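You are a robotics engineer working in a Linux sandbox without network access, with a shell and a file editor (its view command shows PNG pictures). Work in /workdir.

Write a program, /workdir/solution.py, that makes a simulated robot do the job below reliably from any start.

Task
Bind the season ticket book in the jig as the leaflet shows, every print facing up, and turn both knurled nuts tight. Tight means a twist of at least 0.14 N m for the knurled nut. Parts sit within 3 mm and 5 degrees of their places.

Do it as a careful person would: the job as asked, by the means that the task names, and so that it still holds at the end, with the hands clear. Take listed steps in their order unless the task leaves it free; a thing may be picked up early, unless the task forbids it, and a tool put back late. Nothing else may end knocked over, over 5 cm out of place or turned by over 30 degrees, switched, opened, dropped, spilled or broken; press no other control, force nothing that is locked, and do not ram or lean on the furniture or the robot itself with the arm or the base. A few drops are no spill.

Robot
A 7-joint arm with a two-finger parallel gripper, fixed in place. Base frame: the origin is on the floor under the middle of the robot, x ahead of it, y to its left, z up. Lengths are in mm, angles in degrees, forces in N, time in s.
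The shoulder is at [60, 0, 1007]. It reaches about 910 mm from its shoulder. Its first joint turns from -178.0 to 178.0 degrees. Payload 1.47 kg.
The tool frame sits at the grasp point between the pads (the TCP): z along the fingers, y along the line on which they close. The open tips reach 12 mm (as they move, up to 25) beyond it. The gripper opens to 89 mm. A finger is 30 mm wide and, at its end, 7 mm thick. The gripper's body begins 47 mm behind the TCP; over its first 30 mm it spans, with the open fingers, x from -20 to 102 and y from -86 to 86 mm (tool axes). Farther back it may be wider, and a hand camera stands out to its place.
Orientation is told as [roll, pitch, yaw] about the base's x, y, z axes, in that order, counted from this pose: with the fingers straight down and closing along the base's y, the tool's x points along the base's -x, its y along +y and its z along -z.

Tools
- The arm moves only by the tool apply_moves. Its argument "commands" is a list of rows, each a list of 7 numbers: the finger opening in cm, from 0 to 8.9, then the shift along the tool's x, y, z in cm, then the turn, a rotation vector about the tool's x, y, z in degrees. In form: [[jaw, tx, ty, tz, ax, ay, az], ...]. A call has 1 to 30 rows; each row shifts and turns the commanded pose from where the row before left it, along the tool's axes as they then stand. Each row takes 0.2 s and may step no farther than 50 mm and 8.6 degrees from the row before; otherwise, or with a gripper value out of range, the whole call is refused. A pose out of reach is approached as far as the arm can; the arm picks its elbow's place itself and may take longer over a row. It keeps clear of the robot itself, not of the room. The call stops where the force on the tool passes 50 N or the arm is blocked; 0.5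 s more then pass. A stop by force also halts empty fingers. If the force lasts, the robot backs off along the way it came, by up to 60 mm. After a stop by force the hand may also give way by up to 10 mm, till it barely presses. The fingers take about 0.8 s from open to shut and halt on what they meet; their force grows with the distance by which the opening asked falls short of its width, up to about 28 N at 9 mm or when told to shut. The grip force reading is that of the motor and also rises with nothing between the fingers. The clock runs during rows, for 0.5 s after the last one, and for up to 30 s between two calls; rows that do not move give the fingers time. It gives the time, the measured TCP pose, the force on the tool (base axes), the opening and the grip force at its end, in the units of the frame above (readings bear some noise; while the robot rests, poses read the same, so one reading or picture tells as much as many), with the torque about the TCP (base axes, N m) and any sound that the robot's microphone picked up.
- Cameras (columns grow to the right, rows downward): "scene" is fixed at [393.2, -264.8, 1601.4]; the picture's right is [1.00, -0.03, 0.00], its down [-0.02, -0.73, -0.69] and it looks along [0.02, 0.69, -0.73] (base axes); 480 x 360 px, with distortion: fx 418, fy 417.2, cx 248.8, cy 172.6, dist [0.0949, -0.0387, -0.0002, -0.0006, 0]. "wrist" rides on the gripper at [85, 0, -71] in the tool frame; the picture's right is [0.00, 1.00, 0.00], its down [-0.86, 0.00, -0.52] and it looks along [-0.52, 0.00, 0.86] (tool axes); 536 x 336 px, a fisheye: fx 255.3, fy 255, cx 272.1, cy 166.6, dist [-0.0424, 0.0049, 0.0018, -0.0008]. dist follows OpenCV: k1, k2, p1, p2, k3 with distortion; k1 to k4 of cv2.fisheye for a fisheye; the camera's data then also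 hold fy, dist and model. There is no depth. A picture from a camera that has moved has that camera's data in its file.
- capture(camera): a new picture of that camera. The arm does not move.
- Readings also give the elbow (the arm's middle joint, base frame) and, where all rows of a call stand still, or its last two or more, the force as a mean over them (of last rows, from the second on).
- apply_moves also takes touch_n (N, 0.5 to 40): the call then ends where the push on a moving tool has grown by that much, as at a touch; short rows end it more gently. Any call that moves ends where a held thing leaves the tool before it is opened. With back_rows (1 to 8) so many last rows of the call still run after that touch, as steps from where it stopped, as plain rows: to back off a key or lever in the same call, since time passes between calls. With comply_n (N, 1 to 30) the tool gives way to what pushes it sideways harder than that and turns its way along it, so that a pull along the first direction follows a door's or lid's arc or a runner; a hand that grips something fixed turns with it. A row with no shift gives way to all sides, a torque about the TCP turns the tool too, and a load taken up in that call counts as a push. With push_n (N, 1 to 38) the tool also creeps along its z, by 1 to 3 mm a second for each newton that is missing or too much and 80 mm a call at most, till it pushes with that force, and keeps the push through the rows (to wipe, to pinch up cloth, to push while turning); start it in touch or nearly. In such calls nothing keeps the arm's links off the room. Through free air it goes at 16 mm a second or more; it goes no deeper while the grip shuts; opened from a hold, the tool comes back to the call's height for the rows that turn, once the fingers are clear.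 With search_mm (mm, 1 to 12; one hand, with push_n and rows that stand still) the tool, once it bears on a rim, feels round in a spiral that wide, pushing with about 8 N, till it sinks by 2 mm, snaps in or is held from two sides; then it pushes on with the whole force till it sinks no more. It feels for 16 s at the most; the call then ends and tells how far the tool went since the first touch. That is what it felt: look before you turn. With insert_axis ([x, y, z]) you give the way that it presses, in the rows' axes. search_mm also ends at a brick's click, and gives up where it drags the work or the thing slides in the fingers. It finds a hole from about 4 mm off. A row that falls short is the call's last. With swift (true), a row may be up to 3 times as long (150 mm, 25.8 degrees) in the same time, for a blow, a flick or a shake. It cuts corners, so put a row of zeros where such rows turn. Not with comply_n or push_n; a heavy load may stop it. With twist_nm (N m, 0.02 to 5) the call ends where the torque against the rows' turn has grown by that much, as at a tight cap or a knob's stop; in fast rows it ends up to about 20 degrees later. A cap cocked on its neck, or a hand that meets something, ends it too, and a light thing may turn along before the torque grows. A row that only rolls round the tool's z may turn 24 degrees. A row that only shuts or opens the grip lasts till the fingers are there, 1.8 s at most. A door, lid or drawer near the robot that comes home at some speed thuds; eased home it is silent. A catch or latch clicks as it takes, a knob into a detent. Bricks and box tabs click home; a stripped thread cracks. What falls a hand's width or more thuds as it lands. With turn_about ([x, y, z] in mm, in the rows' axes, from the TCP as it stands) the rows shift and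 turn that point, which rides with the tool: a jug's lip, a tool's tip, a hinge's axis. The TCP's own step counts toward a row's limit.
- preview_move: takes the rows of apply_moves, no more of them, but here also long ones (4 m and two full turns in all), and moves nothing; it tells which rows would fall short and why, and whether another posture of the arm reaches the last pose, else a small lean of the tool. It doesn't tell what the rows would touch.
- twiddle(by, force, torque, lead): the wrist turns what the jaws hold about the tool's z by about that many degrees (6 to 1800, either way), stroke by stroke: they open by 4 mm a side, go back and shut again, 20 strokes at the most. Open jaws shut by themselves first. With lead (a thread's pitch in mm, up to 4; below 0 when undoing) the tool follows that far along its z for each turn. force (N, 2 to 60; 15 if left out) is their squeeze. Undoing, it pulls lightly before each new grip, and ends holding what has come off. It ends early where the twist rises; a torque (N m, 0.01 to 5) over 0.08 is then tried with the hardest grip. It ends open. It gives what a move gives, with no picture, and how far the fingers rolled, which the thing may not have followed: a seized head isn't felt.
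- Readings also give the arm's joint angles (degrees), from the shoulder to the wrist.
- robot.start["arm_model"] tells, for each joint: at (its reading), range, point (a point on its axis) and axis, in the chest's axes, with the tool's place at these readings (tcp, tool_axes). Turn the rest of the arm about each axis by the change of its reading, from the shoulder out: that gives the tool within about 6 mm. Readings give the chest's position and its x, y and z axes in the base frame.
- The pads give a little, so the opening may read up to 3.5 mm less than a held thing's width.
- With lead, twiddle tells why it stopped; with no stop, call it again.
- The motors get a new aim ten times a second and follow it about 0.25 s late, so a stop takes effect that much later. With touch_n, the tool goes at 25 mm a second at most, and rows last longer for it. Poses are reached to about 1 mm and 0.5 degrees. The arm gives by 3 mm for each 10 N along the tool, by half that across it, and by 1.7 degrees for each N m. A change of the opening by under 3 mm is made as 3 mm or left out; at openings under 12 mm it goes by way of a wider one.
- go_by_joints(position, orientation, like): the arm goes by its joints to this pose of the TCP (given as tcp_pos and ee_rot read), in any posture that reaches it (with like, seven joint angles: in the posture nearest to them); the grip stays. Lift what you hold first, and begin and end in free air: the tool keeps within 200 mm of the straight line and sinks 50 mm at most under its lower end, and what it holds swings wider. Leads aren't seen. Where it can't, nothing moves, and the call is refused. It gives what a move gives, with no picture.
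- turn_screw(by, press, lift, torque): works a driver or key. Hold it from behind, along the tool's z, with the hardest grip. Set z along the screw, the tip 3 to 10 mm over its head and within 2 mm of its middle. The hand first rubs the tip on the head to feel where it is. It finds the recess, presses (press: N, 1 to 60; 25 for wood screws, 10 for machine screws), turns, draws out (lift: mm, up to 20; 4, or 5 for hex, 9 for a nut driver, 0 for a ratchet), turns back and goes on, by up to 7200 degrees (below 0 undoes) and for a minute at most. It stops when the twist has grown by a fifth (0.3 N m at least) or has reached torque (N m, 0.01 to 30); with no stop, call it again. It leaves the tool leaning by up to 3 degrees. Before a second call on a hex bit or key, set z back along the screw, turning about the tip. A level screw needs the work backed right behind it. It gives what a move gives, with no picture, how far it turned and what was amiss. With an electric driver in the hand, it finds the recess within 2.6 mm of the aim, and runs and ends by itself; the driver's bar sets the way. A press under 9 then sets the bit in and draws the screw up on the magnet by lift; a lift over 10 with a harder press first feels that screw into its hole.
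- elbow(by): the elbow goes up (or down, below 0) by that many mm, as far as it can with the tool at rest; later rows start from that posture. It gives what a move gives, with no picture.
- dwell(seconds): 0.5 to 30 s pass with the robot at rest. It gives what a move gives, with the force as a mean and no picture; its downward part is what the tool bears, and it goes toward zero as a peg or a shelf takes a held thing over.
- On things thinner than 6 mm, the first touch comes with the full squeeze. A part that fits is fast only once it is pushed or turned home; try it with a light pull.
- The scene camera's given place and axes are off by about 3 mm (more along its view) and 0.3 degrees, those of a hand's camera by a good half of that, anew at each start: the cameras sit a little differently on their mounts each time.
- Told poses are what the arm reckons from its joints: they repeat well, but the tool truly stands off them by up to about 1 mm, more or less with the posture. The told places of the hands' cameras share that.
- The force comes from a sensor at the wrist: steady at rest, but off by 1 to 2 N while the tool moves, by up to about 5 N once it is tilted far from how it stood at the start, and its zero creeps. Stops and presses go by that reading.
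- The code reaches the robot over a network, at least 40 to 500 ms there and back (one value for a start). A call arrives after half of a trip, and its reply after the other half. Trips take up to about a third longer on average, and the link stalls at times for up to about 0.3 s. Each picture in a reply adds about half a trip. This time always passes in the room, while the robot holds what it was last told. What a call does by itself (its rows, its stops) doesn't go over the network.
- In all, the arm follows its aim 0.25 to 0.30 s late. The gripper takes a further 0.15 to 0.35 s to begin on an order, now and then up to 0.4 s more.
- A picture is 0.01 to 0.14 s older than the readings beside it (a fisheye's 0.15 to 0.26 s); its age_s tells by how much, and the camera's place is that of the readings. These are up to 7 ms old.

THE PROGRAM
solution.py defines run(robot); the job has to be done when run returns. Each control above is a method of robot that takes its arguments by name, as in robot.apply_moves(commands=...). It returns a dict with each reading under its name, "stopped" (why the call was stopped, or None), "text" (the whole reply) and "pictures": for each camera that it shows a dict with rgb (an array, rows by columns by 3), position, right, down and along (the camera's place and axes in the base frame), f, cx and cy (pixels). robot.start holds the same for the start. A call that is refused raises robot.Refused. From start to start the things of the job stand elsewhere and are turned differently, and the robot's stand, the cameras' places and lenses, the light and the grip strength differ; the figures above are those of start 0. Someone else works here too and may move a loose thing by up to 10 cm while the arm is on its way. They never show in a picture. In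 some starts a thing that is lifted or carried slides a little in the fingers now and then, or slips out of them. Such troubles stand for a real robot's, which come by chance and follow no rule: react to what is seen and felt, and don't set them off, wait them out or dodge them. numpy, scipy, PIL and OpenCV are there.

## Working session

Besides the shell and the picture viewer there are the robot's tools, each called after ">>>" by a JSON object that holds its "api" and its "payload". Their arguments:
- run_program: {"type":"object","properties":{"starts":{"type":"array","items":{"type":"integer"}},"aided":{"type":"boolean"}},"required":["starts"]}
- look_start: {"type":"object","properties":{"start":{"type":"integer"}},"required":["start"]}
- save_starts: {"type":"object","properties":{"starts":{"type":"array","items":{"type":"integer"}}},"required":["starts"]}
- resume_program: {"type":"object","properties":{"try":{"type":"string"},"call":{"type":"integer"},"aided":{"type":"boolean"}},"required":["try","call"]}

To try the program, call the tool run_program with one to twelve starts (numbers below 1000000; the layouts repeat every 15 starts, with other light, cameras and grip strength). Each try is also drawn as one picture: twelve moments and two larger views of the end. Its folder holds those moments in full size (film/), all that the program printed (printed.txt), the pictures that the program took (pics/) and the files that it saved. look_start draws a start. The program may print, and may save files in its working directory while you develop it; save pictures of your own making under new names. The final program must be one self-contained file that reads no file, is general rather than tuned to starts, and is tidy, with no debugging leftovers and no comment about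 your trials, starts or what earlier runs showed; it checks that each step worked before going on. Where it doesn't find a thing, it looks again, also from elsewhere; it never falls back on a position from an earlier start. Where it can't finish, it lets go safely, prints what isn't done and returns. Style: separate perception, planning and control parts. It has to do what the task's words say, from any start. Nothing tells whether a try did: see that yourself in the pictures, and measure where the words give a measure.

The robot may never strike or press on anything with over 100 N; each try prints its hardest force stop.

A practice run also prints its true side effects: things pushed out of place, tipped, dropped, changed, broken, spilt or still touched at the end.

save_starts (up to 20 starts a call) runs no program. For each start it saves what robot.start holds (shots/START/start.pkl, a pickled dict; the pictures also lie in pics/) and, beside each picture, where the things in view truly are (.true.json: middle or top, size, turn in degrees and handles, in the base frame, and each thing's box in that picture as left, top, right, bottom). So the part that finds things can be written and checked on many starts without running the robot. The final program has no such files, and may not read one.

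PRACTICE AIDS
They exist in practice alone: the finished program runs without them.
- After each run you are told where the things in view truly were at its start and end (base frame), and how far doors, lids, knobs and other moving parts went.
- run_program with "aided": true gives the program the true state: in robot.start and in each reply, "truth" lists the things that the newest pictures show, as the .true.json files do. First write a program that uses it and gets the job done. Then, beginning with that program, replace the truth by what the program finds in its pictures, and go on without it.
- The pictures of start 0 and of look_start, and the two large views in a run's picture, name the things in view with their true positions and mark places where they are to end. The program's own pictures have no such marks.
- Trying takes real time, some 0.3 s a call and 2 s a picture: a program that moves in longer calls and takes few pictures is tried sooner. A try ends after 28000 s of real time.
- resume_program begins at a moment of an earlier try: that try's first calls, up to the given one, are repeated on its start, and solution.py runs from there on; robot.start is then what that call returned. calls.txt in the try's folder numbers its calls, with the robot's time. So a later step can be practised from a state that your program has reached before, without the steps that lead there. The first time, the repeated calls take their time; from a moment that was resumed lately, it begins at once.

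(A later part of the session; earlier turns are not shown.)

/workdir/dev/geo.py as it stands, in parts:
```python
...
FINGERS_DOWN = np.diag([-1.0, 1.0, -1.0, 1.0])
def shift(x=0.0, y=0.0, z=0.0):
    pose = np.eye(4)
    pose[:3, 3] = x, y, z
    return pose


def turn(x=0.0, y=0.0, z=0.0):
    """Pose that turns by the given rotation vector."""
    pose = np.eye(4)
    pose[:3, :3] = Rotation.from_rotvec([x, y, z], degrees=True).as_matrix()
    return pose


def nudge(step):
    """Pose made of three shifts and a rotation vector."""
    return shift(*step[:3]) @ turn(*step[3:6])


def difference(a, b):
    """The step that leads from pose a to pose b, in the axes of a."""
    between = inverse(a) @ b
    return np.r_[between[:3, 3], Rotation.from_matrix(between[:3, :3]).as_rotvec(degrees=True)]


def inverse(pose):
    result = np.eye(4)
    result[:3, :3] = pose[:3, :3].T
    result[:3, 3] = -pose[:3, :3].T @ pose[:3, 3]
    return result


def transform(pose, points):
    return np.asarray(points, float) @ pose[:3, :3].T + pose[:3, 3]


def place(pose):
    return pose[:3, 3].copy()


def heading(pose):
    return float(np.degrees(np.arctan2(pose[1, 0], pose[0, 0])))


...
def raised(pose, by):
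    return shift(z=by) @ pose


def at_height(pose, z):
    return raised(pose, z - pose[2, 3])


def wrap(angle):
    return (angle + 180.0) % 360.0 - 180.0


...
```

```bash
cd /workdir/dev; cat > view.py <<'E'

# ---------------------------------------------------------------------------------------------------------------
# Perception
# ---------------------------------------------------------------------------------------------------------------


class View:
    """A picture together with the camera that took it."""

    def __init__(self, picture, tool=None, opening=None):
        self.image = np.asarray(picture["rgb"], np.float32)
        left, _, right = np.linalg.svd(np.array([picture["right"], picture["down"], picture["along"]], float).T)
        self.told = shift(*picture["position"])
        self.told[:3, :3] = left @ right
        self.pose = self.told
        self.focal = np.array([picture["f"], picture.get("fy", picture["f"])], float)
        self.centre = np.array([picture["cx"], picture["cy"]], float)
        self.dist = np.r_[np.asarray(picture.get("dist", []), float), np.zeros(5)][:5]
        self.fisheye = picture.get("model") == "fisheye"
        self.tool = tool
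        self.opening = opening

    def correct(self, mount):
        """Apply a correction of the camera's mounting, given in its own axes."""
        self.pose = self.told @ nudge(mount)
        return self

    def project(self, points):
        q = transform(inverse(self.pose), points)
        k = self.dist
        if self.fisheye:
            radius = np.hypot(q[..., 0], q[..., 1]) + 1e-9
            t = np.arctan2(radius, q[..., 2])
            t2 = t * t
            flat = q[..., :2] * (t * (1 + t2 * (k[0] + t2 * (k[1] + t2 * (k[2] + t2 * k[3])))) / radius)[..., None]
        else:
            a, b = np.moveaxis(np.clip(q[..., :2] / np.maximum(q[..., 2:], 1.0), -1.2, 1.2), -1, 0)
            r2 = a * a + b * b
            gain = 1 + r2 * (k[0] + r2 * (k[1] + r2 * k[4]))
            flat = np.stack([a * gain + 2 * k[2] * a * b + k[3] * (r2 + 2 * a * a),
                             b * gain + 2 * k[3] * a * b + k[2] * (r2 + 2 * b * b)], -1)
        return flat * self.focal + self.centre

    def sample(self, pixels, image=None):
        pixels = np.asarray(pixels, np.float32)
        flat = pixels.reshape(-1, pixels.shape[-2], 2)
        image = self.image if image is None else image
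        values = cv2.remap(image, flat[..., 0], flat[..., 1], cv2.INTER_CUBIC, borderMode=cv2.BORDER_REPLICATE)
        return values.reshape(pixels.shape[:-1] + image.shape[2:])

    def shows(self, points, margin=3):
        """Which points lie in the picture and are not hidden by the hand."""
        pixels = self.project(points)
        rows, columns = self.image.shape[:2]
        inside = ((pixels >= margin) & (pixels <= [columns - 1 - margin, rows - 1 - margin])).all(-1)
        if self.fisheye:
            inside &= np.linalg.norm(pixels - self.centre, axis=-1) < LENS_CIRCLE - margin
        if self.tool is not None:
            to_tool = inverse(self.tool)
            inside &= ~hidden(transform(to_tool, place(self.pose)), transform(to_tool, points), hand_boxes(self.opening))
        return inside

    def plan(self, pose, size, pitch):
        """The picture as it lies on the xy plane of a pose: colours, which cells show, and the cells' places."""
        xs, ys = (np.arange(-(n // 2), n // 2 + 1) * pitch for n in np.int32(np.array(size) / pitch))
        points = transform(pose, np.stack(np.meshgrid(xs, ys, [0.0]), -1)[:, :, 0])
        return np.clip(self.sample(self.project(points)), 0, 255), self.shows(points), points


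def hidden(eye, points, boxes):
    """Which points a set of axis-aligned boxes, each (low corner, high corner), hides from the eye."""
    ray = points - eye
    ray = np.where(np.abs(ray) < 1e-6, 1e-6, ray)
    result = np.zeros(points.shape[:-1], bool)
    for low, high in boxes:
        a, b = (np.array(low) - eye) / ray, (np.array(high) - eye) / ray
        enter, leave = np.minimum(a, b).max(-1), np.maximum(a, b).min(-1)
        result |= (enter < leave) & (leave > 0) & (enter < 1)
    return result
E
cat > hand.py <<'E'

SHOULDER = np.array([60.0, 0.0, 1007.0])
LENS_CIRCLE = 262.0
FULL_OPENING = 89.0


def tip_depth(opening):
    """How far the finger tips reach beyond the TCP."""
    return float(np.interp(opening, [0, 12, 20, 30, 40, 52, 60, 70, 80, 89],
                           [24.5, 25.2, 25.2, 24.8, 24.0, 22.6, 21.1, 18.8, 15.8, 12.4]))


def hand_boxes(opening, pad=1.5):
    """Boxes in the tool frame that hold the fingers, their links and the palm."""
    half, tip = opening / 2, tip_depth(opening)
    boxes = [((-26, -54, -150), (26 + pad, 54, -46 + pad))]
    for inner, outer, top, bottom, width in ((half, half + 7, tip - 11, tip, 15), (half, half + 14, tip - 52, tip - 10, 16),
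                                             (half - 3, half + 30, tip - 75, tip - 42, 16)):
        for side in (-1, 1):
            low, high = sorted((side * (inner - pad), side * (outer + pad)))
            boxes.append(((-width - pad, low, top), (width + pad, high, bottom + pad)))
    return boxes
E
cat > arm.py <<'E'

# ---------------------------------------------------------------------------------------------------------------
# Control
# ---------------------------------------------------------------------------------------------------------------


class Arm:
    """Moves the tool to poses of the base frame and keeps track of the pose last commanded."""

    def __init__(self, robot):
        self.robot = robot
        self.mount = np.zeros(6)
        self.read(robot.start)
        self.aim = self.pose
        self.jaw = FULL_OPENING

    def read(self, reply):
        self.pose = shift(*reply["tcp_pos"])
        self.pose[:3, :3] = Rotation.from_euler("xyz", reply["ee_rot"], degrees=True).as_matrix()
        self.pose = self.pose @ FINGERS_DOWN
        self.force = np.array(reply["wrist_force"], float)
        self.moment = np.array(reply["moment"], float)
        self.opening = float(reply["grip_width"])
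        self.squeeze = float(reply["gripper_force"])
        self.joints = np.array(reply["joint angles"], float)
        self.stopped = reply["stopped"]
        self.text = reply["text"]

    def look(self):
        picture = self.robot.capture(camera="wrist")["pictures"]["wrist"]
        return View(picture, self.pose, self.opening).correct(self.mount)

    def overview(self):
        return View(self.robot.capture(camera="scene")["pictures"]["scene"])

    def follow(self, path, rest=1, **options):
        """Run through closely spaced poses. Returns whether the tool got to the last one."""
        path = list(path) + [path[-1]] * rest
        for first in range(0, len(path), 30):
            poses = [self.aim] + path[first:first + 30]
            steps = [difference(a, b) for a, b in zip(poses, poses[1:])]
            rows = [[self.jaw / 10, *(step[:3] / 10).tolist(), *step[3:].tolist()] for step in steps]
            self.read(self.robot.apply_moves(commands=rows, **options))
            if self.stopped:
                self.aim = nearest_on(poses, self.pose)
                return False
            self.aim = poses[-1]
        return True

    def move(self, target, step=40.0, rest=1, **options):
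        return self.follow(line(self.aim, target, step), rest, **options)

    def grip(self, jaw):
        self.jaw = float(jaw)
        return self.follow([self.aim], rest=1)

    def reposture(self, target):
        """Go to a pose in the plain posture: elbow up, the arm in one upright plane."""
        spin = wrist_spin(target)
        like = [bearing(target), 10.0, 0.0, 100.0, 0.0, 70.0, spin]
        angles = Rotation.from_matrix((target @ FINGERS_DOWN)[:3, :3]).as_euler("xyz", degrees=True)
        self.read(self.robot.go_by_joints(position=place(target).tolist(), orientation=angles.tolist(), like=like))
        self.aim = self.pose if self.stopped else target


def line(start, end, step):
    """Poses along the straight way from start to end, at most a step apart."""
    rotation = difference(start, end)[3:]
    way = place(end) - place(start)
    count = int(max(1, np.ceil(np.linalg.norm(way) / step), np.ceil(np.linalg.norm(rotation) / 8.0)))
    return [shift(*way * t) @ start @ turn(*rotation * t) for t in np.arange(1, count + 1) / count]


def nearest_on(path, pose):
    """The pose on a path that lies nearest to the given one."""
    fine = [path[0]] + [p for a, b in zip(path, path[1:]) for p in line(a, b, max(0.1, np.linalg.norm(place(b) - place(a)) / 40))]
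    return min(fine, key=lambda p: np.linalg.norm(difference(p, pose)))


def bearing(pose):
    return float(np.degrees(np.arctan2(pose[1, 3] - SHOULDER[1], pose[0, 3] - SHOULDER[0])))


def wrist_spin(pose):
    """About the angle of the last joint at a tool pose."""
    return wrap(bearing(pose) - heading(pose))


def stretch(pose):
    """Distance from the shoulder to the wrist that a tool pose asks for."""
    flange = place(pose) - 247.0 * pose[:3, 2] - SHOULDER
    along = flange @ pose[:3, 2]
    return float(np.hypot(along, np.sqrt(flange @ flange - along ** 2) - 76.0))


def swing(start, end, step=45.0):
    """Poses from start to end, turning the wrist the way that its range allows."""
    spin = wrist_spin(start), wrist_spin(end)
    yaw = bearing(start) - spin[0], bearing(start) + wrap(bearing(end) - bearing(start)) - spin[1]
    lean = [difference(turn(z=y) @ turn(x=180), shift(*-place(p)) @ p)[3:] for y, p in zip(yaw, (start, end))]
    way = place(end) - place(start)
    count = int(max(1, np.ceil(np.linalg.norm(way) / step),
                    np.ceil(np.hypot(yaw[1] - yaw[0], np.linalg.norm(lean[1] - lean[0])) / 7.5)))
    return [shift(*place(start) + way * t) @ turn(z=yaw[0] + (yaw[1] - yaw[0]) * t) @ turn(x=180)
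            @ turn(*lean[0] + (lean[1] - lean[0]) * t) for t in np.arange(1, count + 1) / count]
E
cat > dbg.py <<'E'

import pickle
def say(a,tag=''):
    e=difference(a.aim,a.pose)
    print(tag,'p',np.round(place(a.pose),1),'err',np.round(e,2),'F',a.force,'M',a.moment,'w',a.opening,a.squeeze,'J',a.joints,(a.stopped or '')[:70],a.text.split('\n')[0])
def snap(a,name):
    rep=a.robot.capture(camera='wrist')
    d=dict(pic=rep['pictures']['wrist'],tool=a.pose,opening=a.opening,truth=rep.get('truth'),mount=a.mount)
    pickle.dump(d,open(name+'.pkl','wb'))
    return View(d['pic'],a.pose,a.opening).correct(a.mount),rep.get('truth')
def true_pose(t):
    s=t['size']; P=shift(*t['centre'])@turn(z=t['yaw'])
    if 'nut' in t['name']: return P@shift(z=5.5)
    if 'back' in t['name']: return P@shift(y=16,z=-26.5)
    if 'strap' in t['name']: return P@shift(z=1.5)
    return P@shift(y=s[1]/2-10,z=s[2]/2)
E
cat > e5.py <<'E'
JIGS={}
def run(robot):
    a=Arm(robot)
    T=robot.start['truth']
    N={t['name']:t for t in T if 'nut' not in t['name']}
    nuts=[t for t in T if 'nut' in t['name']]
    mid=(np.array(N['green ticket pad']['centre'])+N['binding strap']['centre'])/2
    b=bearing(shift(*mid))
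    home=shift(*SHOULDER)@turn(z=b)@shift(x=380,z=0)@turn(z=-90)@FINGERS_DOWN
    home=shift(*SHOULDER)@turn(z=b)@shift(x=380,z=0)@turn(z=90)@turn(x=180)
    a.reposture(home); say(a,'home')
    snap(a,'home')
    def visit(G,name):
        a.follow(line(a.aim,at_height(a.aim,880),45)+swing(at_height(a.aim,880),at_height(G,880))+line(at_height(G,880),G,40),rest=2); say(a,name)
        snap(a,name)
    for n in ['back cover','purple ticket pad','orange ticket pad','white divider','pink ticket pad','binding strap','green ticket pad','yellow ticket pad','black divider','front cover','blue ticket pad']:
        t=N[n]; P=shift(*t['centre'])@turn(z=t['yaw'])
        best=None
        for off,lean in ((0,0),(0,8),(49,8),(49,15),(49,22),(49,30)):
            for side in (0,180):
                G=P@turn(z=side)@FINGERS_DOWN@shift(x=-off)@turn(y=lean)@shift(z=-19)
                H=raised(G,65)
                if best is None and max(stretch(G),stretch(H))<642 and abs(wrist_spin(G))<155: best=H
        visit(best,n.split()[0])
    for i,t in enumerate(nuts):
        P=shift(*t['centre']); G=P@turn(z=bearing(P)+150)@turn(x=180)
        visit(raised(G,90),f'nut{i}')
E
cat geo.py hand.py view.py arm.py dbg.py e5.py > ../solution.py
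```

```text
(no output)
```

>>> {"api": "run_program", "payload": {"starts": [11,2], "aided": true}}

```text
start 11: the program ran to its end; ended at 39 s after 28 calls; force stops 0; side effects: none; picture: runs/007_start11/film.png
truly, at the start (base frame, mm): back cover middle [217.0, 558.0, 785.0], turned -45.0 degrees; green ticket pad middle [505.0, 243.0, 758.0], turned -59.0 degrees; orange ticket pad middle [36.0, 618.0, 758.0], turned -45.0 degrees; blue ticket pad middle [667.0, 141.0, 758.0], turned -59.0 degrees; black divider middle [514.0, 51.0, 756.0], turned -59.0 degrees; pink ticket pad middle [159.0, 740.0, 758.0], turned -45.0 degrees; yellow ticket pad middle [430.0, 199.0, 758.0], turned -59.0 degrees; purple ticket pad middle [155.0, 497.0, 758.0], turned -45.0 degrees; white divider middle [95.0, 677.0, 756.0], turned -45.0 degrees; front cover middle [592.0, 97.0, 756.0], turned -59.0 degrees; binding strap middle [279.0, 619.0, 756.0], turned -45.0 degrees; knurled nut middle [-9.0, 558.0, 745.0], turned 20.0 degrees; knurled nut middle [344.0, 337.0, 745.0], turned -82.0 degrees; ribbed board middle [548.0, 170.0, 747.0], turned -59.0 degrees; white slide middle [823.0, -88.0, 771.0], turned -45.0 degrees
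truly, at the end (base frame, mm): back cover middle [217.0, 558.0, 785.0], turned -45.0 degrees; green ticket pad middle [505.0, 243.0, 758.0], turned -59.0 degrees; orange ticket pad middle [36.0, 618.0, 758.0], turned -45.0 degrees; blue ticket pad middle [667.0, 141.0, 758.0], turned -59.0 degrees; black divider middle [514.0, 51.0, 756.0], turned -59.0 degrees; pink ticket pad middle [159.0, 740.0, 758.0], turned -45.0 degrees; yellow ticket pad middle [430.0, 199.0, 758.0], turned -59.0 degrees; purple ticket pad middle [155.0, 497.0, 758.0], turned -45.0 degrees; white divider middle [95.0, 677.0, 756.0], turned -45.0 degrees; front cover middle [592.0, 97.0, 756.0], turned -59.0 degrees; binding strap middle [279.0, 619.0, 756.0], turned -45.0 degrees; knurled nut middle [-9.0, 558.0, 745.0], turned 20.0 degrees; knurled nut middle [344.0, 337.0, 745.0], turned -82.0 degrees; ribbed board middle [548.0, 170.0, 747.0], turned -59.0 degrees; ribbed board middle [157.0, 619.0, 747.0], turned -45.0 degrees; box leaflet middle [680.0, 432.0, 873.0], turned 135.0 degrees
truly, parts that move: teal box right side turns from 90 (shut) to 0 (open) degrees: 0 at the start, 0 to 0 on the way, 0 at the end; teal box right back ear turns from 90 (shut) to 0 (open) degrees: 0 at the start, 0 to 0 on the way, 0 at the end; teal box right lid wing turns from 90 (shut) to 0 (open) degrees: 0 at the start, 0 to 0 on the way, 0 at the end
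[-0.03  0.01  0.01] w 88.9 0.2 J [ 54.9 -18.7  -2.1 129.3  -0.8  69.4 -89.1]  time_s: 2.0
back p [216.9 557.9 869.3] err [-0.   -0.14 -0.3   0.1   0.1  -0.1 ] F [0.1 0.  0.1] M [-0.01  0.01  0.01] w 88.9 0.1 J [ 68.4  26.6   6.9  98.   -3.6  55.7 -58.5]  time_s: 5.3
purple p [154.7 496.2 841.8] err [-0.35 -0.78  0.2   0.1  -0.   -0.1 ] F [-0.3 -0.1  0.3] M [ 0.01 -0.04  0.01] w 88.9 0.1 J [ 69.9  16.3   9.7 118.6  -3.6  45.5 -53.4]  time_s: 7.4
orange p [ 35.7 618.  841.9] err [ 0.21 -0.21  0.1   0.1  -0.   -0.1 ] F [ 0.  -0.1  0. ] M [0.02 0.01 0.  ] w 88.9 0.0 J [ 83.3  36.4  11.4  87.6  -8.   56.8 -38.2]  time_s: 9.9
white p [ 95.1 677.5 840.6] err [ 0.28  0.42 -0.6   0.1   0.1  -0.1 ] F [ 0.1 -0.3  0.3] M [0.04 0.02 0.  ] w 88.9 0.2 J [ 80.7  50.4  10.7  64.   -8.9  66.4 -44. ]  time_s: 11.9
pink p [195.5 703.6 842. ] err [ 0.12  0.07 -0.17 -0.    0.   -0.  ] F [ 0.3 -0.3  0.3] M [0.03 0.04 0.  ] w 88.9 0.0 J [ 70.5  57.3  13.5  53.2  -5.   65.9 -55.7]  time_s: 14.2
binding p [279.  619.5 840.3] err [ 0.35  0.35 -0.3  -0.   -0.1  -0.1 ] F [-0.1 -0.1  0.2] M [0.   0.   0.01] w 88.9 0.0 J [ 64.8  44.7   8.6  73.7  -6.9  62.2 -60.9]  time_s: 16.5
green p [505.  242.8 842.2] err [-0.17 -0.1  -0.2  -0.1  -0.    0.2 ] F [ 0.  -0.1  0.1] M [0.02 0.   0.  ] w 88.9 0.0 J [ 32.4  16.2  -4.  118.4   1.5  45.4 -93.3]  time_s: 20.2
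yellow p [430.1 198.9 842.3] err [-0.14  0.03 -0.3  -0.1  -0.    0.1 ] F [-0.2  0.   0.3] M [-0.01 -0.03  0.01] w 88.9 0.0 J [ 3.180e+01  1.800e+00 -3.500e+00  1.375e+02  1.000e-01  4.060e+01
 -9.270e+01]  time_s: 22.2
black p [513.4  50.7 840.6] err [ 0.05 -0.67 -0.6  -0.1  -0.    0.1 ] F [ 0.  -0.1  0.3] M [0.01 0.   0.01] w 88.9 0.0 J [  19.5    8.3  -13.2  129.9    2.8   42.  -116.6]  time_s: 24.7
front p [591.7  97.2 840. ] err [ 0.33 -0.15  0.   -0.1  -0.    0.1 ] F [-0.2  0.   0.5] M [ 0.01 -0.02  0.  ] w 88.9 0.0 J [  22.    22.4  -12.7  110.2    6.5   48.  -115. ]  time_s: 27.0
blue p [666.4 141.2 841.9] err [ 0.48 -0.41  0.1  -0.1  -0.    0.1 ] F [-0.3  0.1  0.3] M [-0.02 -0.04  0.  ] w 88.9 0.1 J [  20.7   37.1   -9.8   86.3    7.    57.1 -111.9]  time_s: 29.1
nut0 p [ -8.7 557.9 834.4] err [-0.02 -0.32  0.6   0.2   0.1   0.05] F [-0.1 -0.3  0.5] M [ 0.03 -0.01  0.01] w 88.9 0.0 J [  72.2   29.4   28.3  104.   -17.5   51.1 -138.4]  time_s: 34.5
nut1 p [343.9 336.6 834.5] err [ 0.23 -0.34  0.5  -0.1  -0.    0.18] F [0.  0.  0.2] M [-0.01  0.    0.01] w 88.9 0.0 J [  36.9    6.3   13.   133.6   -2.    40.2 -148.4]  time_s: 38.4

start 2: the program ran to its end; ended at 48 s after 28 calls; force stops 0; side effects: none; picture: runs/007_start2/film.png
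truly, at the start (base frame, mm): back cover middle [533.0, 446.0, 782.0], turned 93.0 degrees; green ticket pad middle [493.0, -219.0, 758.0], turned -84.0 degrees; orange ticket pad middle [453.0, 382.0, 758.0], turned -88.0 degrees; blue ticket pad middle [596.0, -380.0, 758.0], turned -84.0 degrees; black divider middle [419.0, -397.0, 756.0], turned -84.0 degrees; pink ticket pad middle [627.0, 389.0, 758.0], turned -88.0 degrees; yellow ticket pad middle [406.0, -228.0, 758.0], turned -84.0 degrees; purple ticket pad middle [459.0, 212.0, 758.0], turned -88.0 degrees; white divider middle [536.0, 386.0, 762.0], turned -88.0 degrees; front cover middle [509.0, -389.0, 756.0], turned -84.0 degrees; binding strap middle [633.0, 219.0, 756.0], turned -88.0 degrees; knurled nut middle [720.0, 18.0, 745.0], turned 125.0 degrees; knurled nut middle [355.0, 162.0, 745.0], turned 4.0 degrees; ribbed board middle [543.0, 301.0, 747.0], turned -88.0 degrees; ticket book leaflet middle [798.0, 259.0, 873.0], turned -89.0 degrees
truly, at the end (base frame, mm): back cover middle [533.0, 446.0, 782.0], turned 93.0 degrees; green ticket pad middle [493.0, -219.0, 758.0], turned -84.0 degrees; orange ticket pad middle [453.0, 382.0, 758.0], turned -88.0 degrees; blue ticket pad middle [596.0, -380.0, 758.0], turned -84.0 degrees; black divider middle [419.0, -397.0, 756.0], turned -84.0 degrees; pink ticket pad middle [627.0, 389.0, 758.0], turned -88.0 degrees; yellow ticket pad middle [406.0, -228.0, 758.0], turned -84.0 degrees; purple ticket pad middle [459.0, 212.0, 758.0], turned -88.0 degrees; white divider middle [536.0, 386.0, 762.0], turned -88.0 degrees; front cover middle [509.0, -389.0, 756.0], turned -84.0 degrees; binding strap middle [633.0, 219.0, 756.0],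 turned -88.0 degrees; knurled nut middle [720.0, 18.0, 745.0], turned 125.0 degrees; knurled nut middle [355.0, 162.0, 745.0], turned 4.0 degrees; ribbed board middle [543.0, 301.0, 747.0], turned -88.0 degrees; ticket book leaflet middle [802.0, 259.0, 873.0], turned -88.0 degrees
truly, parts that move: teal box right side turns from 90 (shut) to 0 (open) degrees: 0 at the start, 0 to 0 on the way, 0 at the end; teal box right back ear turns from 90 (shut) to 0 (open) degrees: 0 at the start, 0 to 0 on the way, 0 at the end
-0.01 -0.01  0.  ] w 88.7 0.0 J [  9.3 -19.   -8.2 129.4  -2.9  69.4 -87.3]  time_s: 2.7
back p [533.4 445.9 865.9] err [ 0.12 -0.39  0.1  -0.1  -0.    0.1 ] F [ 0.1 -0.1  0. ] M [0.01 0.01 0.  ] w 88.7 0.0 J [ 43.9  41.2  -0.9  74.6   0.8  64.2 130. ]  time_s: 9.7
purple p [459.  212.7 842.1] err [ 0.7   0.02 -0.1   0.1   0.1  -0.1 ] F [ 0.2  0.1 -0.1] M [-0.01  0.02  0.01] w 88.7 0.0 J [  9.6   7.7  18.5 130.6  -3.4  42.2 -61.6]  time_s: 16.3
orange p [453.1 382.7 842. ] err [ 0.7   0.12  0.    0.1   0.1  -0.  ] F [ 0.1  0.1 -0.1] M [-0.01  0.01  0.  ] w 88.7 0.0 J [ 23.6  24.9  22.9 107.7 -12.2  49.7 -39.6]  time_s: 18.9
white p [536.7 386.1 846.4] err [ 0.08  0.7  -0.4   0.1   0.1  -0.  ] F [0.1 0.2 0. ] M [-0.02  0.01  0.  ] w 88.7 0.0 J [ 23.   36.3  20.5  88.9 -14.   57.4 -44.6]  time_s: 21.1
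pink p [626.6 389.4 842.1] err [ 0.41 -0.39 -0.1   0.1   0.1  -0.  ] F [ 0.2 -0.2 -0.1] M [0.03 0.02 0.  ] w 88.7 0.1 J [ 24.7  53.9  18.   58.8 -15.3  69.4 -50.9]  time_s: 23.5
binding p [633.  219.7 839.6] err [ 0.7   0.02  0.4   0.1   0.1  -0.1 ] F [-0.1  0.2 -0.1] M [-0.02 -0.01  0.  ] w 88.7 0.0 J [  6.8  36.5  18.   89.1 -12.6  56.5 -63.6]  time_s: 26.2
green p [ 492.8 -218.3  842.2] err [ 0.72 -0.13 -0.2   0.    0.   -0.1 ] F [0.  0.  0.2] M [0.   0.01 0.  ] w 88.7 0.0 J [ -30.8   12.6    4.1  123.5   -1.3   43.9 -122. ]  time_s: 30.2
yellow p [ 406.1 -227.5  841.9] err [ 0.49  0.15  0.1   0.    0.   -0.2 ] F [ 0.  -0.1  0.1] M [0.02 0.01 0.01] w 88.7 0.0 J [ -34.1    0.8    0.7  138.7    0.    40.4 -129.5]  time_s: 32.4
black p [ 419.  -397.1  840.1] err [-0.1  -0.01 -0.1  -0.1   0.   -0.2 ] F [-0.1 -0.1 -0.2] M [ 0.01 -0.02  0.  ] w 88.7 0.1 J [ -42.3   21.2   -6.1  111.5    3.1   47.4 -146.2]  time_s: 35.0
front p [ 509.6 -389.1  840.1] err [-0.16  0.59 -0.1  -0.1   0.   -0.1 ] F [-0.3  0.1  0. ] M [-0.01 -0.04  0.01] w 88.7 0.1 J [ -37.9   31.4   -3.6   95.4    2.4   53.2 -138.5]  time_s: 37.4
blue p [ 596.2 -380.3  841.8] err [-0.32  0.17  0.2  -0.1   0.   -0.1 ] F [ 0.  -0.1 -0.3] M [ 0.01 -0.01  0.  ] w 88.7 0.0 J [ -34.2   44.2   -1.8   73.7    1.5   62.1 -132.3]  time_s: 39.6
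nut0 p [719.8  18.6 835.4] err [ 0.46  0.43 -0.4  -0.2  -0.1   0.06] F [-0.7 -0.2  0.9] M [ 0.06 -0.03  0.02] w 88.7 0.0 J [  -8.1   46.2   14.6   72.8  -11.7   62.3 -143.9]  time_s: 43.6
nut1 p [354.3 161.5 835. ] err [ 0.69 -0.51  0.   -0.1  -0.    0.07] F [-0.2 -0.1  0. ] M [ 0.01 -0.02  0.  ] w 88.7 0.1 J [  -0.8  -14.3   30.7  154.3   11.9   38.6 -158.9]  time_s: 47.5
```

```bash
cd /workdir; cat > dev/show.py <<'E'
import sys,pickle,cv2,numpy as np
def load(f):
    d=pickle.load(open(f,'rb'))
    if 'pic' in d: return d['pic']
    p=d['pictures']; return list(p.values())[0] if len(p)==1 else p['wrist']
def sheet(out,ims,cols):
    ims=list(ims)
    while len(ims)%cols: ims.append(ims[0]*0)
    cv2.imwrite(out,np.vstack([np.hstack(ims[i:i+cols]) for i in range(0,len(ims),cols)]))
if __name__=='__main__':
    out,sc,cols=sys.argv[1],float(sys.argv[2]),int(sys.argv[3])
    ims=[cv2.resize((load(f)['rgb'][...,::-1] if f.endswith('pkl') else cv2.imread(f)),(int(536*sc),int(336*sc)),interpolation=cv2.INTER_CUBIC if sc>1 else cv2.INTER_AREA) for f in sys.argv[4:]]
    for im,f in zip(ims,sys.argv[4:]): cv2.putText(im,f.split('/')[-1][:-4],(2,12),0,.45,(0,255,255))
    sheet(out,ims,cols)
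E
python3 dev/show.py v/a.png 0.7 5 runs/007_start11/*.pkl runs/007_start2/*.pkl; python3 - <<'E'
import pickle
for n in 'home back purple orange white pink binding green yellow black front blue nut0 nut1'.split():
    d=pickle.load(open(f'/workdir/runs/007_start2/{n}.pkl','rb')); print(n,[(t['centre'],t['yaw']) for t in d['truth'] if 'leaflet' in t['name']])
E
```

```text
home []
back [([798.0, 259.0, 873.0], -89.0)]
purple [([798.0, 259.0, 873.0], -89.0)]
orange [([798.0, 259.0, 873.0], -89.0)]
white [([798.0, 259.0, 873.0], -89.0)]
pink [([798.0, 259.0, 873.0], -89.0)]
binding [([798.0, 259.0, 873.0], -89.0)]
green [([786.0, -225.0, 873.0], 90.0)]
yellow [([786.0, -225.0, 873.0], 90.0)]
black []
front [([786.0, -225.0, 873.0], 90.0)]
blue [([786.0, -225.0, 873.0], 90.0)]
nut0 [([802.0, 259.0, 873.0], -88.0)]
nut1 [([802.0, 259.0, 873.0], -88.0)]
```

View /workdir/v/a.png

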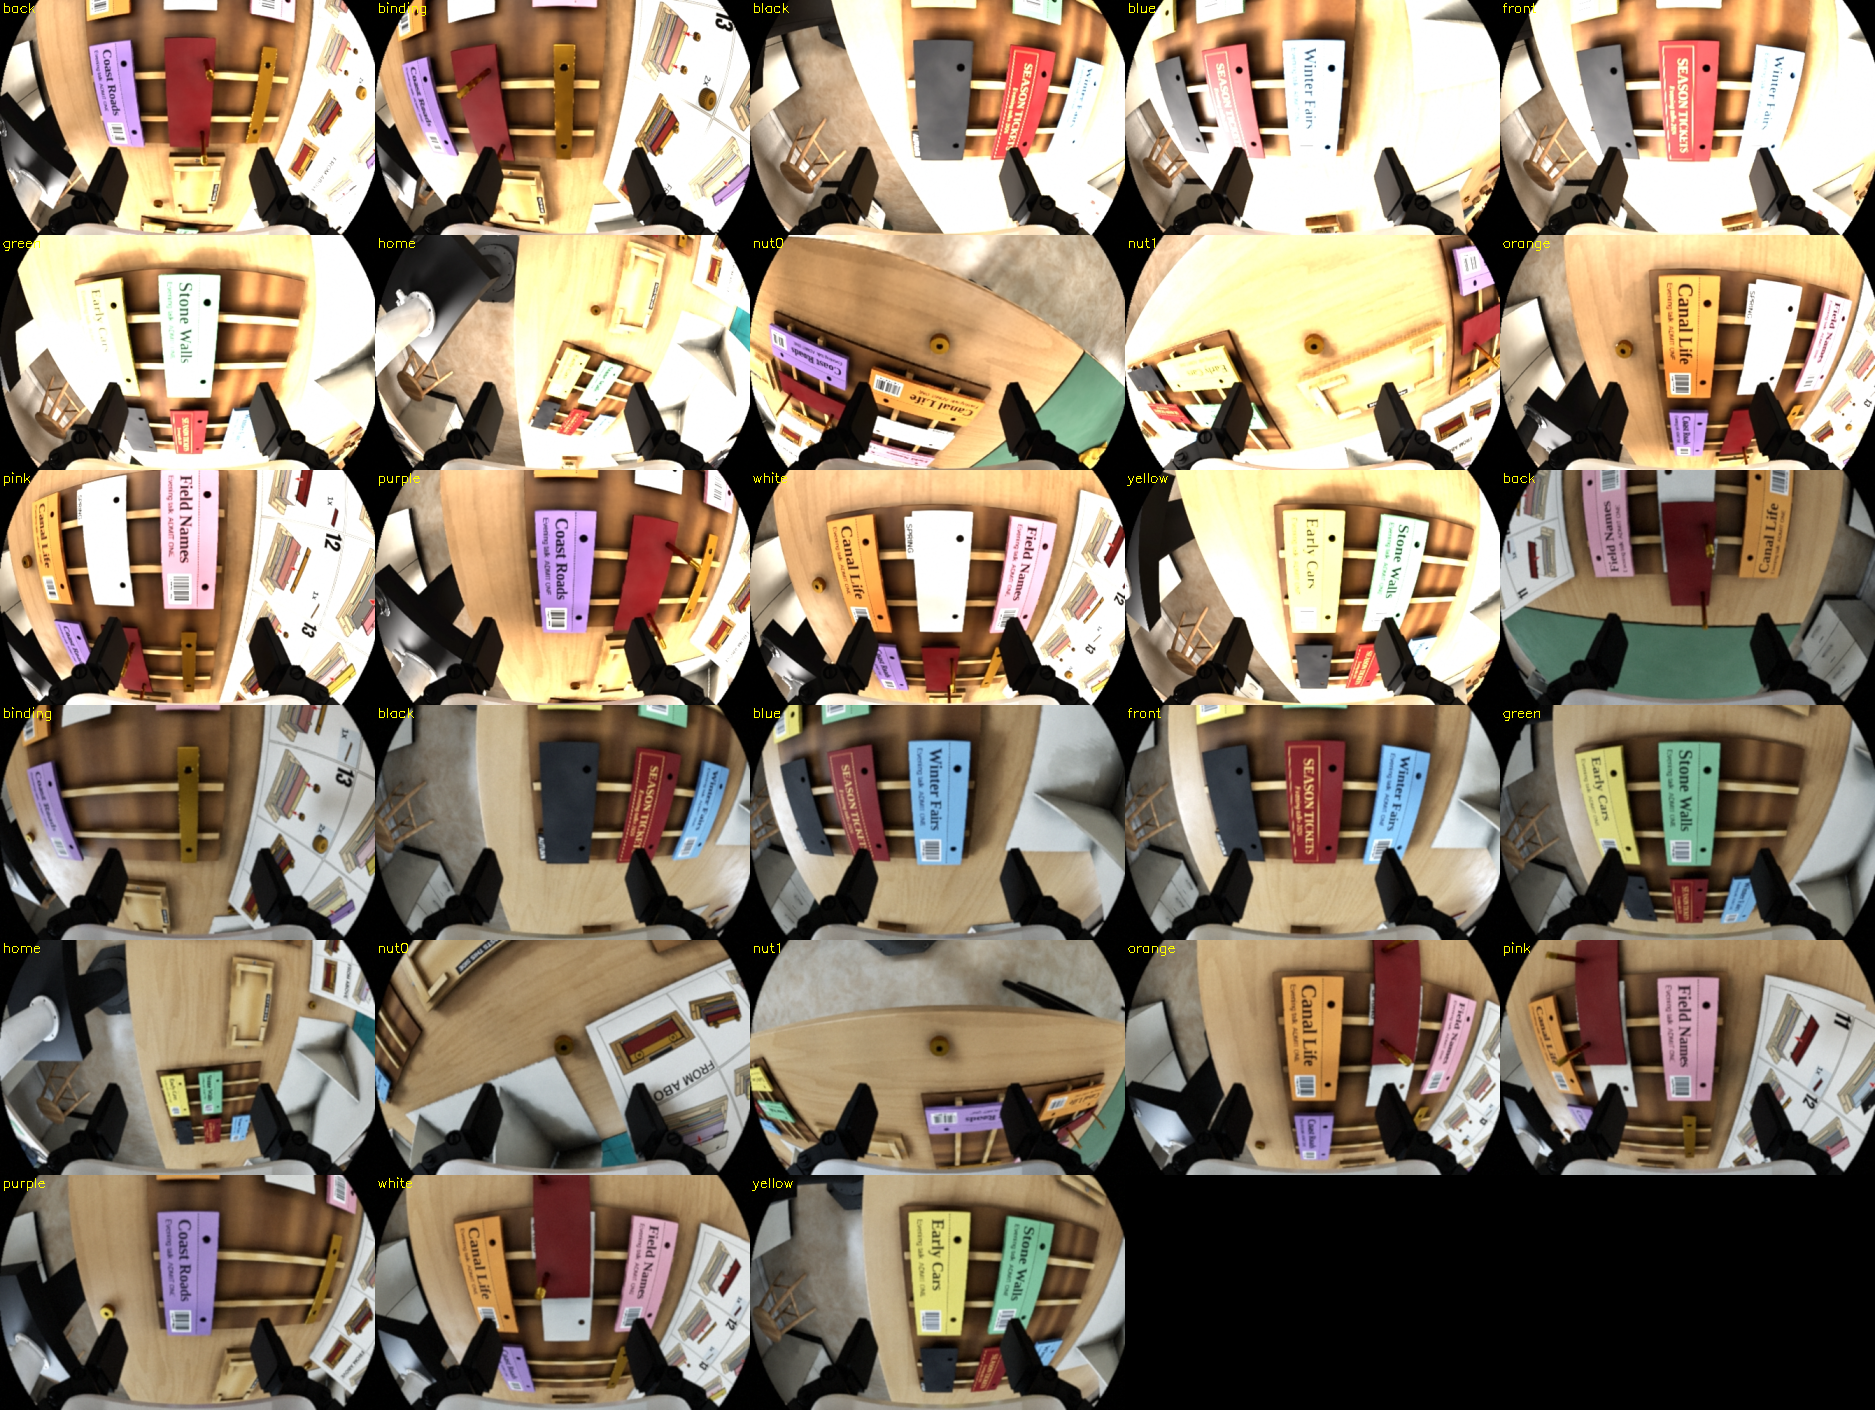

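>>> {"api": "save_starts", "payload": {"starts": [15,16,17,18,19,20,21,22,23,24,25,26,27,28,29,30,31,32,33,34]}}

```text
shots/15: start.pkl, pics/000_scene.true.json, pics/000_wrist.true.json
shots/16: start.pkl, pics/000_scene.true.json, pics/000_wrist.true.json
shots/17: start.pkl, pics/000_scene.true.json, pics/000_wrist.true.json
shots/18: start.pkl, pics/000_scene.true.json, pics/000_wrist.true.json
shots/19: start.pkl, pics/000_scene.true.json, pics/000_wrist.true.json
shots/20: start.pkl, pics/000_scene.true.json, pics/000_wrist.true.json
shots/21: start.pkl, pics/000_scene.true.json, pics/000_wrist.true.json
shots/22: start.pkl, pics/000_scene.true.json, pics/000_wrist.true.json
shots/23: start.pkl, pics/000_scene.true.json, pics/000_wrist.true.json
shots/24: start.pkl, pics/000_scene.true.json, pics/000_wrist.true.json
shots/25: start.pkl, pics/000_scene.true.json, pics/000_wrist.true.json
shots/26: start.pkl, pics/000_scene.true.json, pics/000_wrist.true.json
shots/27: start.pkl, pics/000_scene.true.json, pics/000_wrist.true.json
shots/28: start.pkl, pics/000_scene.true.json, pics/000_wrist.true.json
shots/29: start.pkl, pics/000_scene.true.json, pics/000_wrist.true.json
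shots/30: start.pkl, pics/000_scene.true.json, pics/000_wrist.true.json
shots/31: start.pkl, pics/000_scene.true.json, pics/000_wrist.true.json
shots/32: start.pkl, pics/000_scene.true.json, pics/000_wrist.true.json
shots/33: start.pkl, pics/000_scene.true.json, pics/000_wrist.true.json
shots/34: start.pkl, pics/000_scene.true.json, pics/000_wrist.true.json
```

>>> {"api": "save_starts", "payload": {"starts": [35,36,37,38,39,40,41,42,43,44,45,46,47,48,49,50,51,52,53,54]}}

```text
shots/35: start.pkl, pics/000_scene.true.json, pics/000_wrist.true.json
shots/36: start.pkl, pics/000_scene.true.json, pics/000_wrist.true.json
shots/37: start.pkl, pics/000_scene.true.json, pics/000_wrist.true.json
shots/38: start.pkl, pics/000_scene.true.json, pics/000_wrist.true.json
shots/39: start.pkl, pics/000_scene.true.json, pics/000_wrist.true.json
shots/40: start.pkl, pics/000_scene.true.json, pics/000_wrist.true.json
shots/41: start.pkl, pics/000_scene.true.json, pics/000_wrist.true.json
shots/42: start.pkl, pics/000_scene.true.json, pics/000_wrist.true.json
shots/43: start.pkl, pics/000_scene.true.json, pics/000_wrist.true.json
shots/44: start.pkl, pics/000_scene.true.json, pics/000_wrist.true.json
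shots/45: start.pkl, pics/000_scene.true.json, pics/000_wrist.true.json
shots/46: start.pkl, pics/000_scene.true.json, pics/000_wrist.true.json
shots/47: start.pkl, pics/000_scene.true.json, pics/000_wrist.true.json
shots/48: start.pkl, pics/000_scene.true.json, pics/000_wrist.true.json
shots/49: start.pkl, pics/000_scene.true.json, pics/000_wrist.true.json
shots/50: start.pkl, pics/000_scene.true.json, pics/000_wrist.true.json
shots/51: start.pkl, pics/000_scene.true.json, pics/000_wrist.true.json
shots/52: start.pkl, pics/000_scene.true.json, pics/000_wrist.true.json
shots/53: start.pkl, pics/000_scene.true.json, pics/000_wrist.true.json
shots/54: start.pkl, pics/000_scene.true.json, pics/000_wrist.true.json
```

>>> {"api": "save_starts", "payload": {"starts": [55,56,57,58,59,60,61,62,63,64,65,66,67,68,69,70,71,72,73,74]}}

```text
shots/55: start.pkl, pics/000_scene.true.json, pics/000_wrist.true.json
shots/56: start.pkl, pics/000_scene.true.json, pics/000_wrist.true.json
shots/57: start.pkl, pics/000_scene.true.json, pics/000_wrist.true.json
shots/58: start.pkl, pics/000_scene.true.json, pics/000_wrist.true.json
shots/59: start.pkl, pics/000_scene.true.json, pics/000_wrist.true.json
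shots/60: start.pkl, pics/000_scene.true.json, pics/000_wrist.true.json
shots/61: start.pkl, pics/000_scene.true.json, pics/000_wrist.true.json
shots/62: start.pkl, pics/000_scene.true.json, pics/000_wrist.true.json
shots/63: start.pkl, pics/000_scene.true.json, pics/000_wrist.true.json
shots/64: start.pkl, pics/000_scene.true.json, pics/000_wrist.true.json
shots/65: start.pkl, pics/000_scene.true.json, pics/000_wrist.true.json
shots/66: start.pkl, pics/000_scene.true.json, pics/000_wrist.true.json
shots/67: start.pkl, pics/000_scene.true.json, pics/000_wrist.true.json
shots/68: start.pkl, pics/000_scene.true.json, pics/000_wrist.true.json
shots/69: start.pkl, pics/000_scene.true.json, pics/000_wrist.true.json
shots/70: start.pkl, pics/000_scene.true.json, pics/000_wrist.true.json
shots/71: start.pkl, pics/000_scene.true.json, pics/000_wrist.true.json
shots/72: start.pkl, pics/000_scene.true.json, pics/000_wrist.true.json
shots/73: start.pkl, pics/000_scene.true.json, pics/000_wrist.true.json
shots/74: start.pkl, pics/000_scene.true.json, pics/000_wrist.true.json
```

```bash
cd /workdir; python3 - <<'E'
import sys; sys.path.insert(0,'dev')
from show import *
ims=[];ims2=[]
for s in range(15,75):
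    for L,c,sz in ((ims,'wrist',(200,126)),(ims2,'scene',(200,150))):
        im=cv2.resize(cv2.imread(f'shots/{s}/pics/000_{c}.png'),sz,interpolation=cv2.INTER_AREA); cv2.putText(im,str(s),(2,12),0,.45,(0,255,255)); L.append(im)
sheet('v/a.png',ims,10); sheet('v/b.png',ims2,10)
import json
for s in (0,15,30,45,60,11,26,41):
    d=pickle.load(open(f'shots/{s}/start.pkl','rb'))
    print(s,d['tcp_pos'],d['pictures']['scene']['position'],d['pictures']['scene']['f'],d['pictures']['wrist']['f'],d['pictures']['wrist']['cx'],[(t['centre'],t['yaw']) for t in json.load(open(f'shots/{s}/pics/000_scene.true.json'))['things'] if t['name'] in('back cover','knurled nut')])
E
```

```text
0 [109.7, 448.5, 991.0] [ 393.2 -264.8 1601.4] 418.0 255.3 272.1 [([284.0, 500.0, 776.0], 13.0), ([355.0, 349.0, 745.0], 116.0), ([394.0, 397.0, 745.0], -77.0)]
15 [462.5, 23.3, 1022.3] [-304.1  560.1 1693.9] 365.4 255.3 272.1 [([284.0, 500.0, 776.0], 13.0), ([355.0, 349.0, 745.0], 116.0), ([394.0, 397.0, 745.0], -77.0)]
30 [139.1, 390.9, 1032.0] [-585.3 1049.6 1725.1] 490.9 255.3 272.1 [([284.0, 500.0, 776.0], 13.0), ([355.0, 349.0, 745.0], 116.0), ([394.0, 397.0, 745.0], -77.0)]
45 [475.9, 91.4, 1049.1] [-536.7  572.5 1424.6] 413.8 255.3 272.1 [([284.0, 500.0, 776.0], 13.0), ([355.0, 349.0, 745.0], 116.0), ([394.0, 397.0, 745.0], -77.0)]
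60 [458.6, 62.8, 1000.7] [-620.8  790.9 1828.3] 490.8 255.3 272.1 [([284.0, 500.0, 776.0], 13.0), ([355.0, 349.0, 745.0], 116.0), ([394.0, 397.0, 745.0], -77.0)]
11 [467.1, 27.7, 1005.2] [-274.5  509.4 1699.2] 371.2 255.3 272.1 [([217.0, 558.0, 785.0], -45.0), ([-9.0, 558.0, 745.0], 20.0), ([344.0, 337.0, 745.0], -82.0)]
26 [413.0, 48.9, 1053.8] [-364.2  765.2 1500.4] 363.9 255.3 272.1 [([217.0, 558.0, 785.0], -45.0), ([-9.0, 558.0, 745.0], 20.0), ([344.0, 337.0, 745.0], -82.0)]
41 [375.2, 97.5, 1089.9] [-326.1  344.7 1679.4] 384.5 255.3 272.1 [([217.0, 558.0, 785.0], -45.0), ([-9.0, 558.0, 745.0], 20.0), ([344.0, 337.0, 745.0], -82.0)]
```

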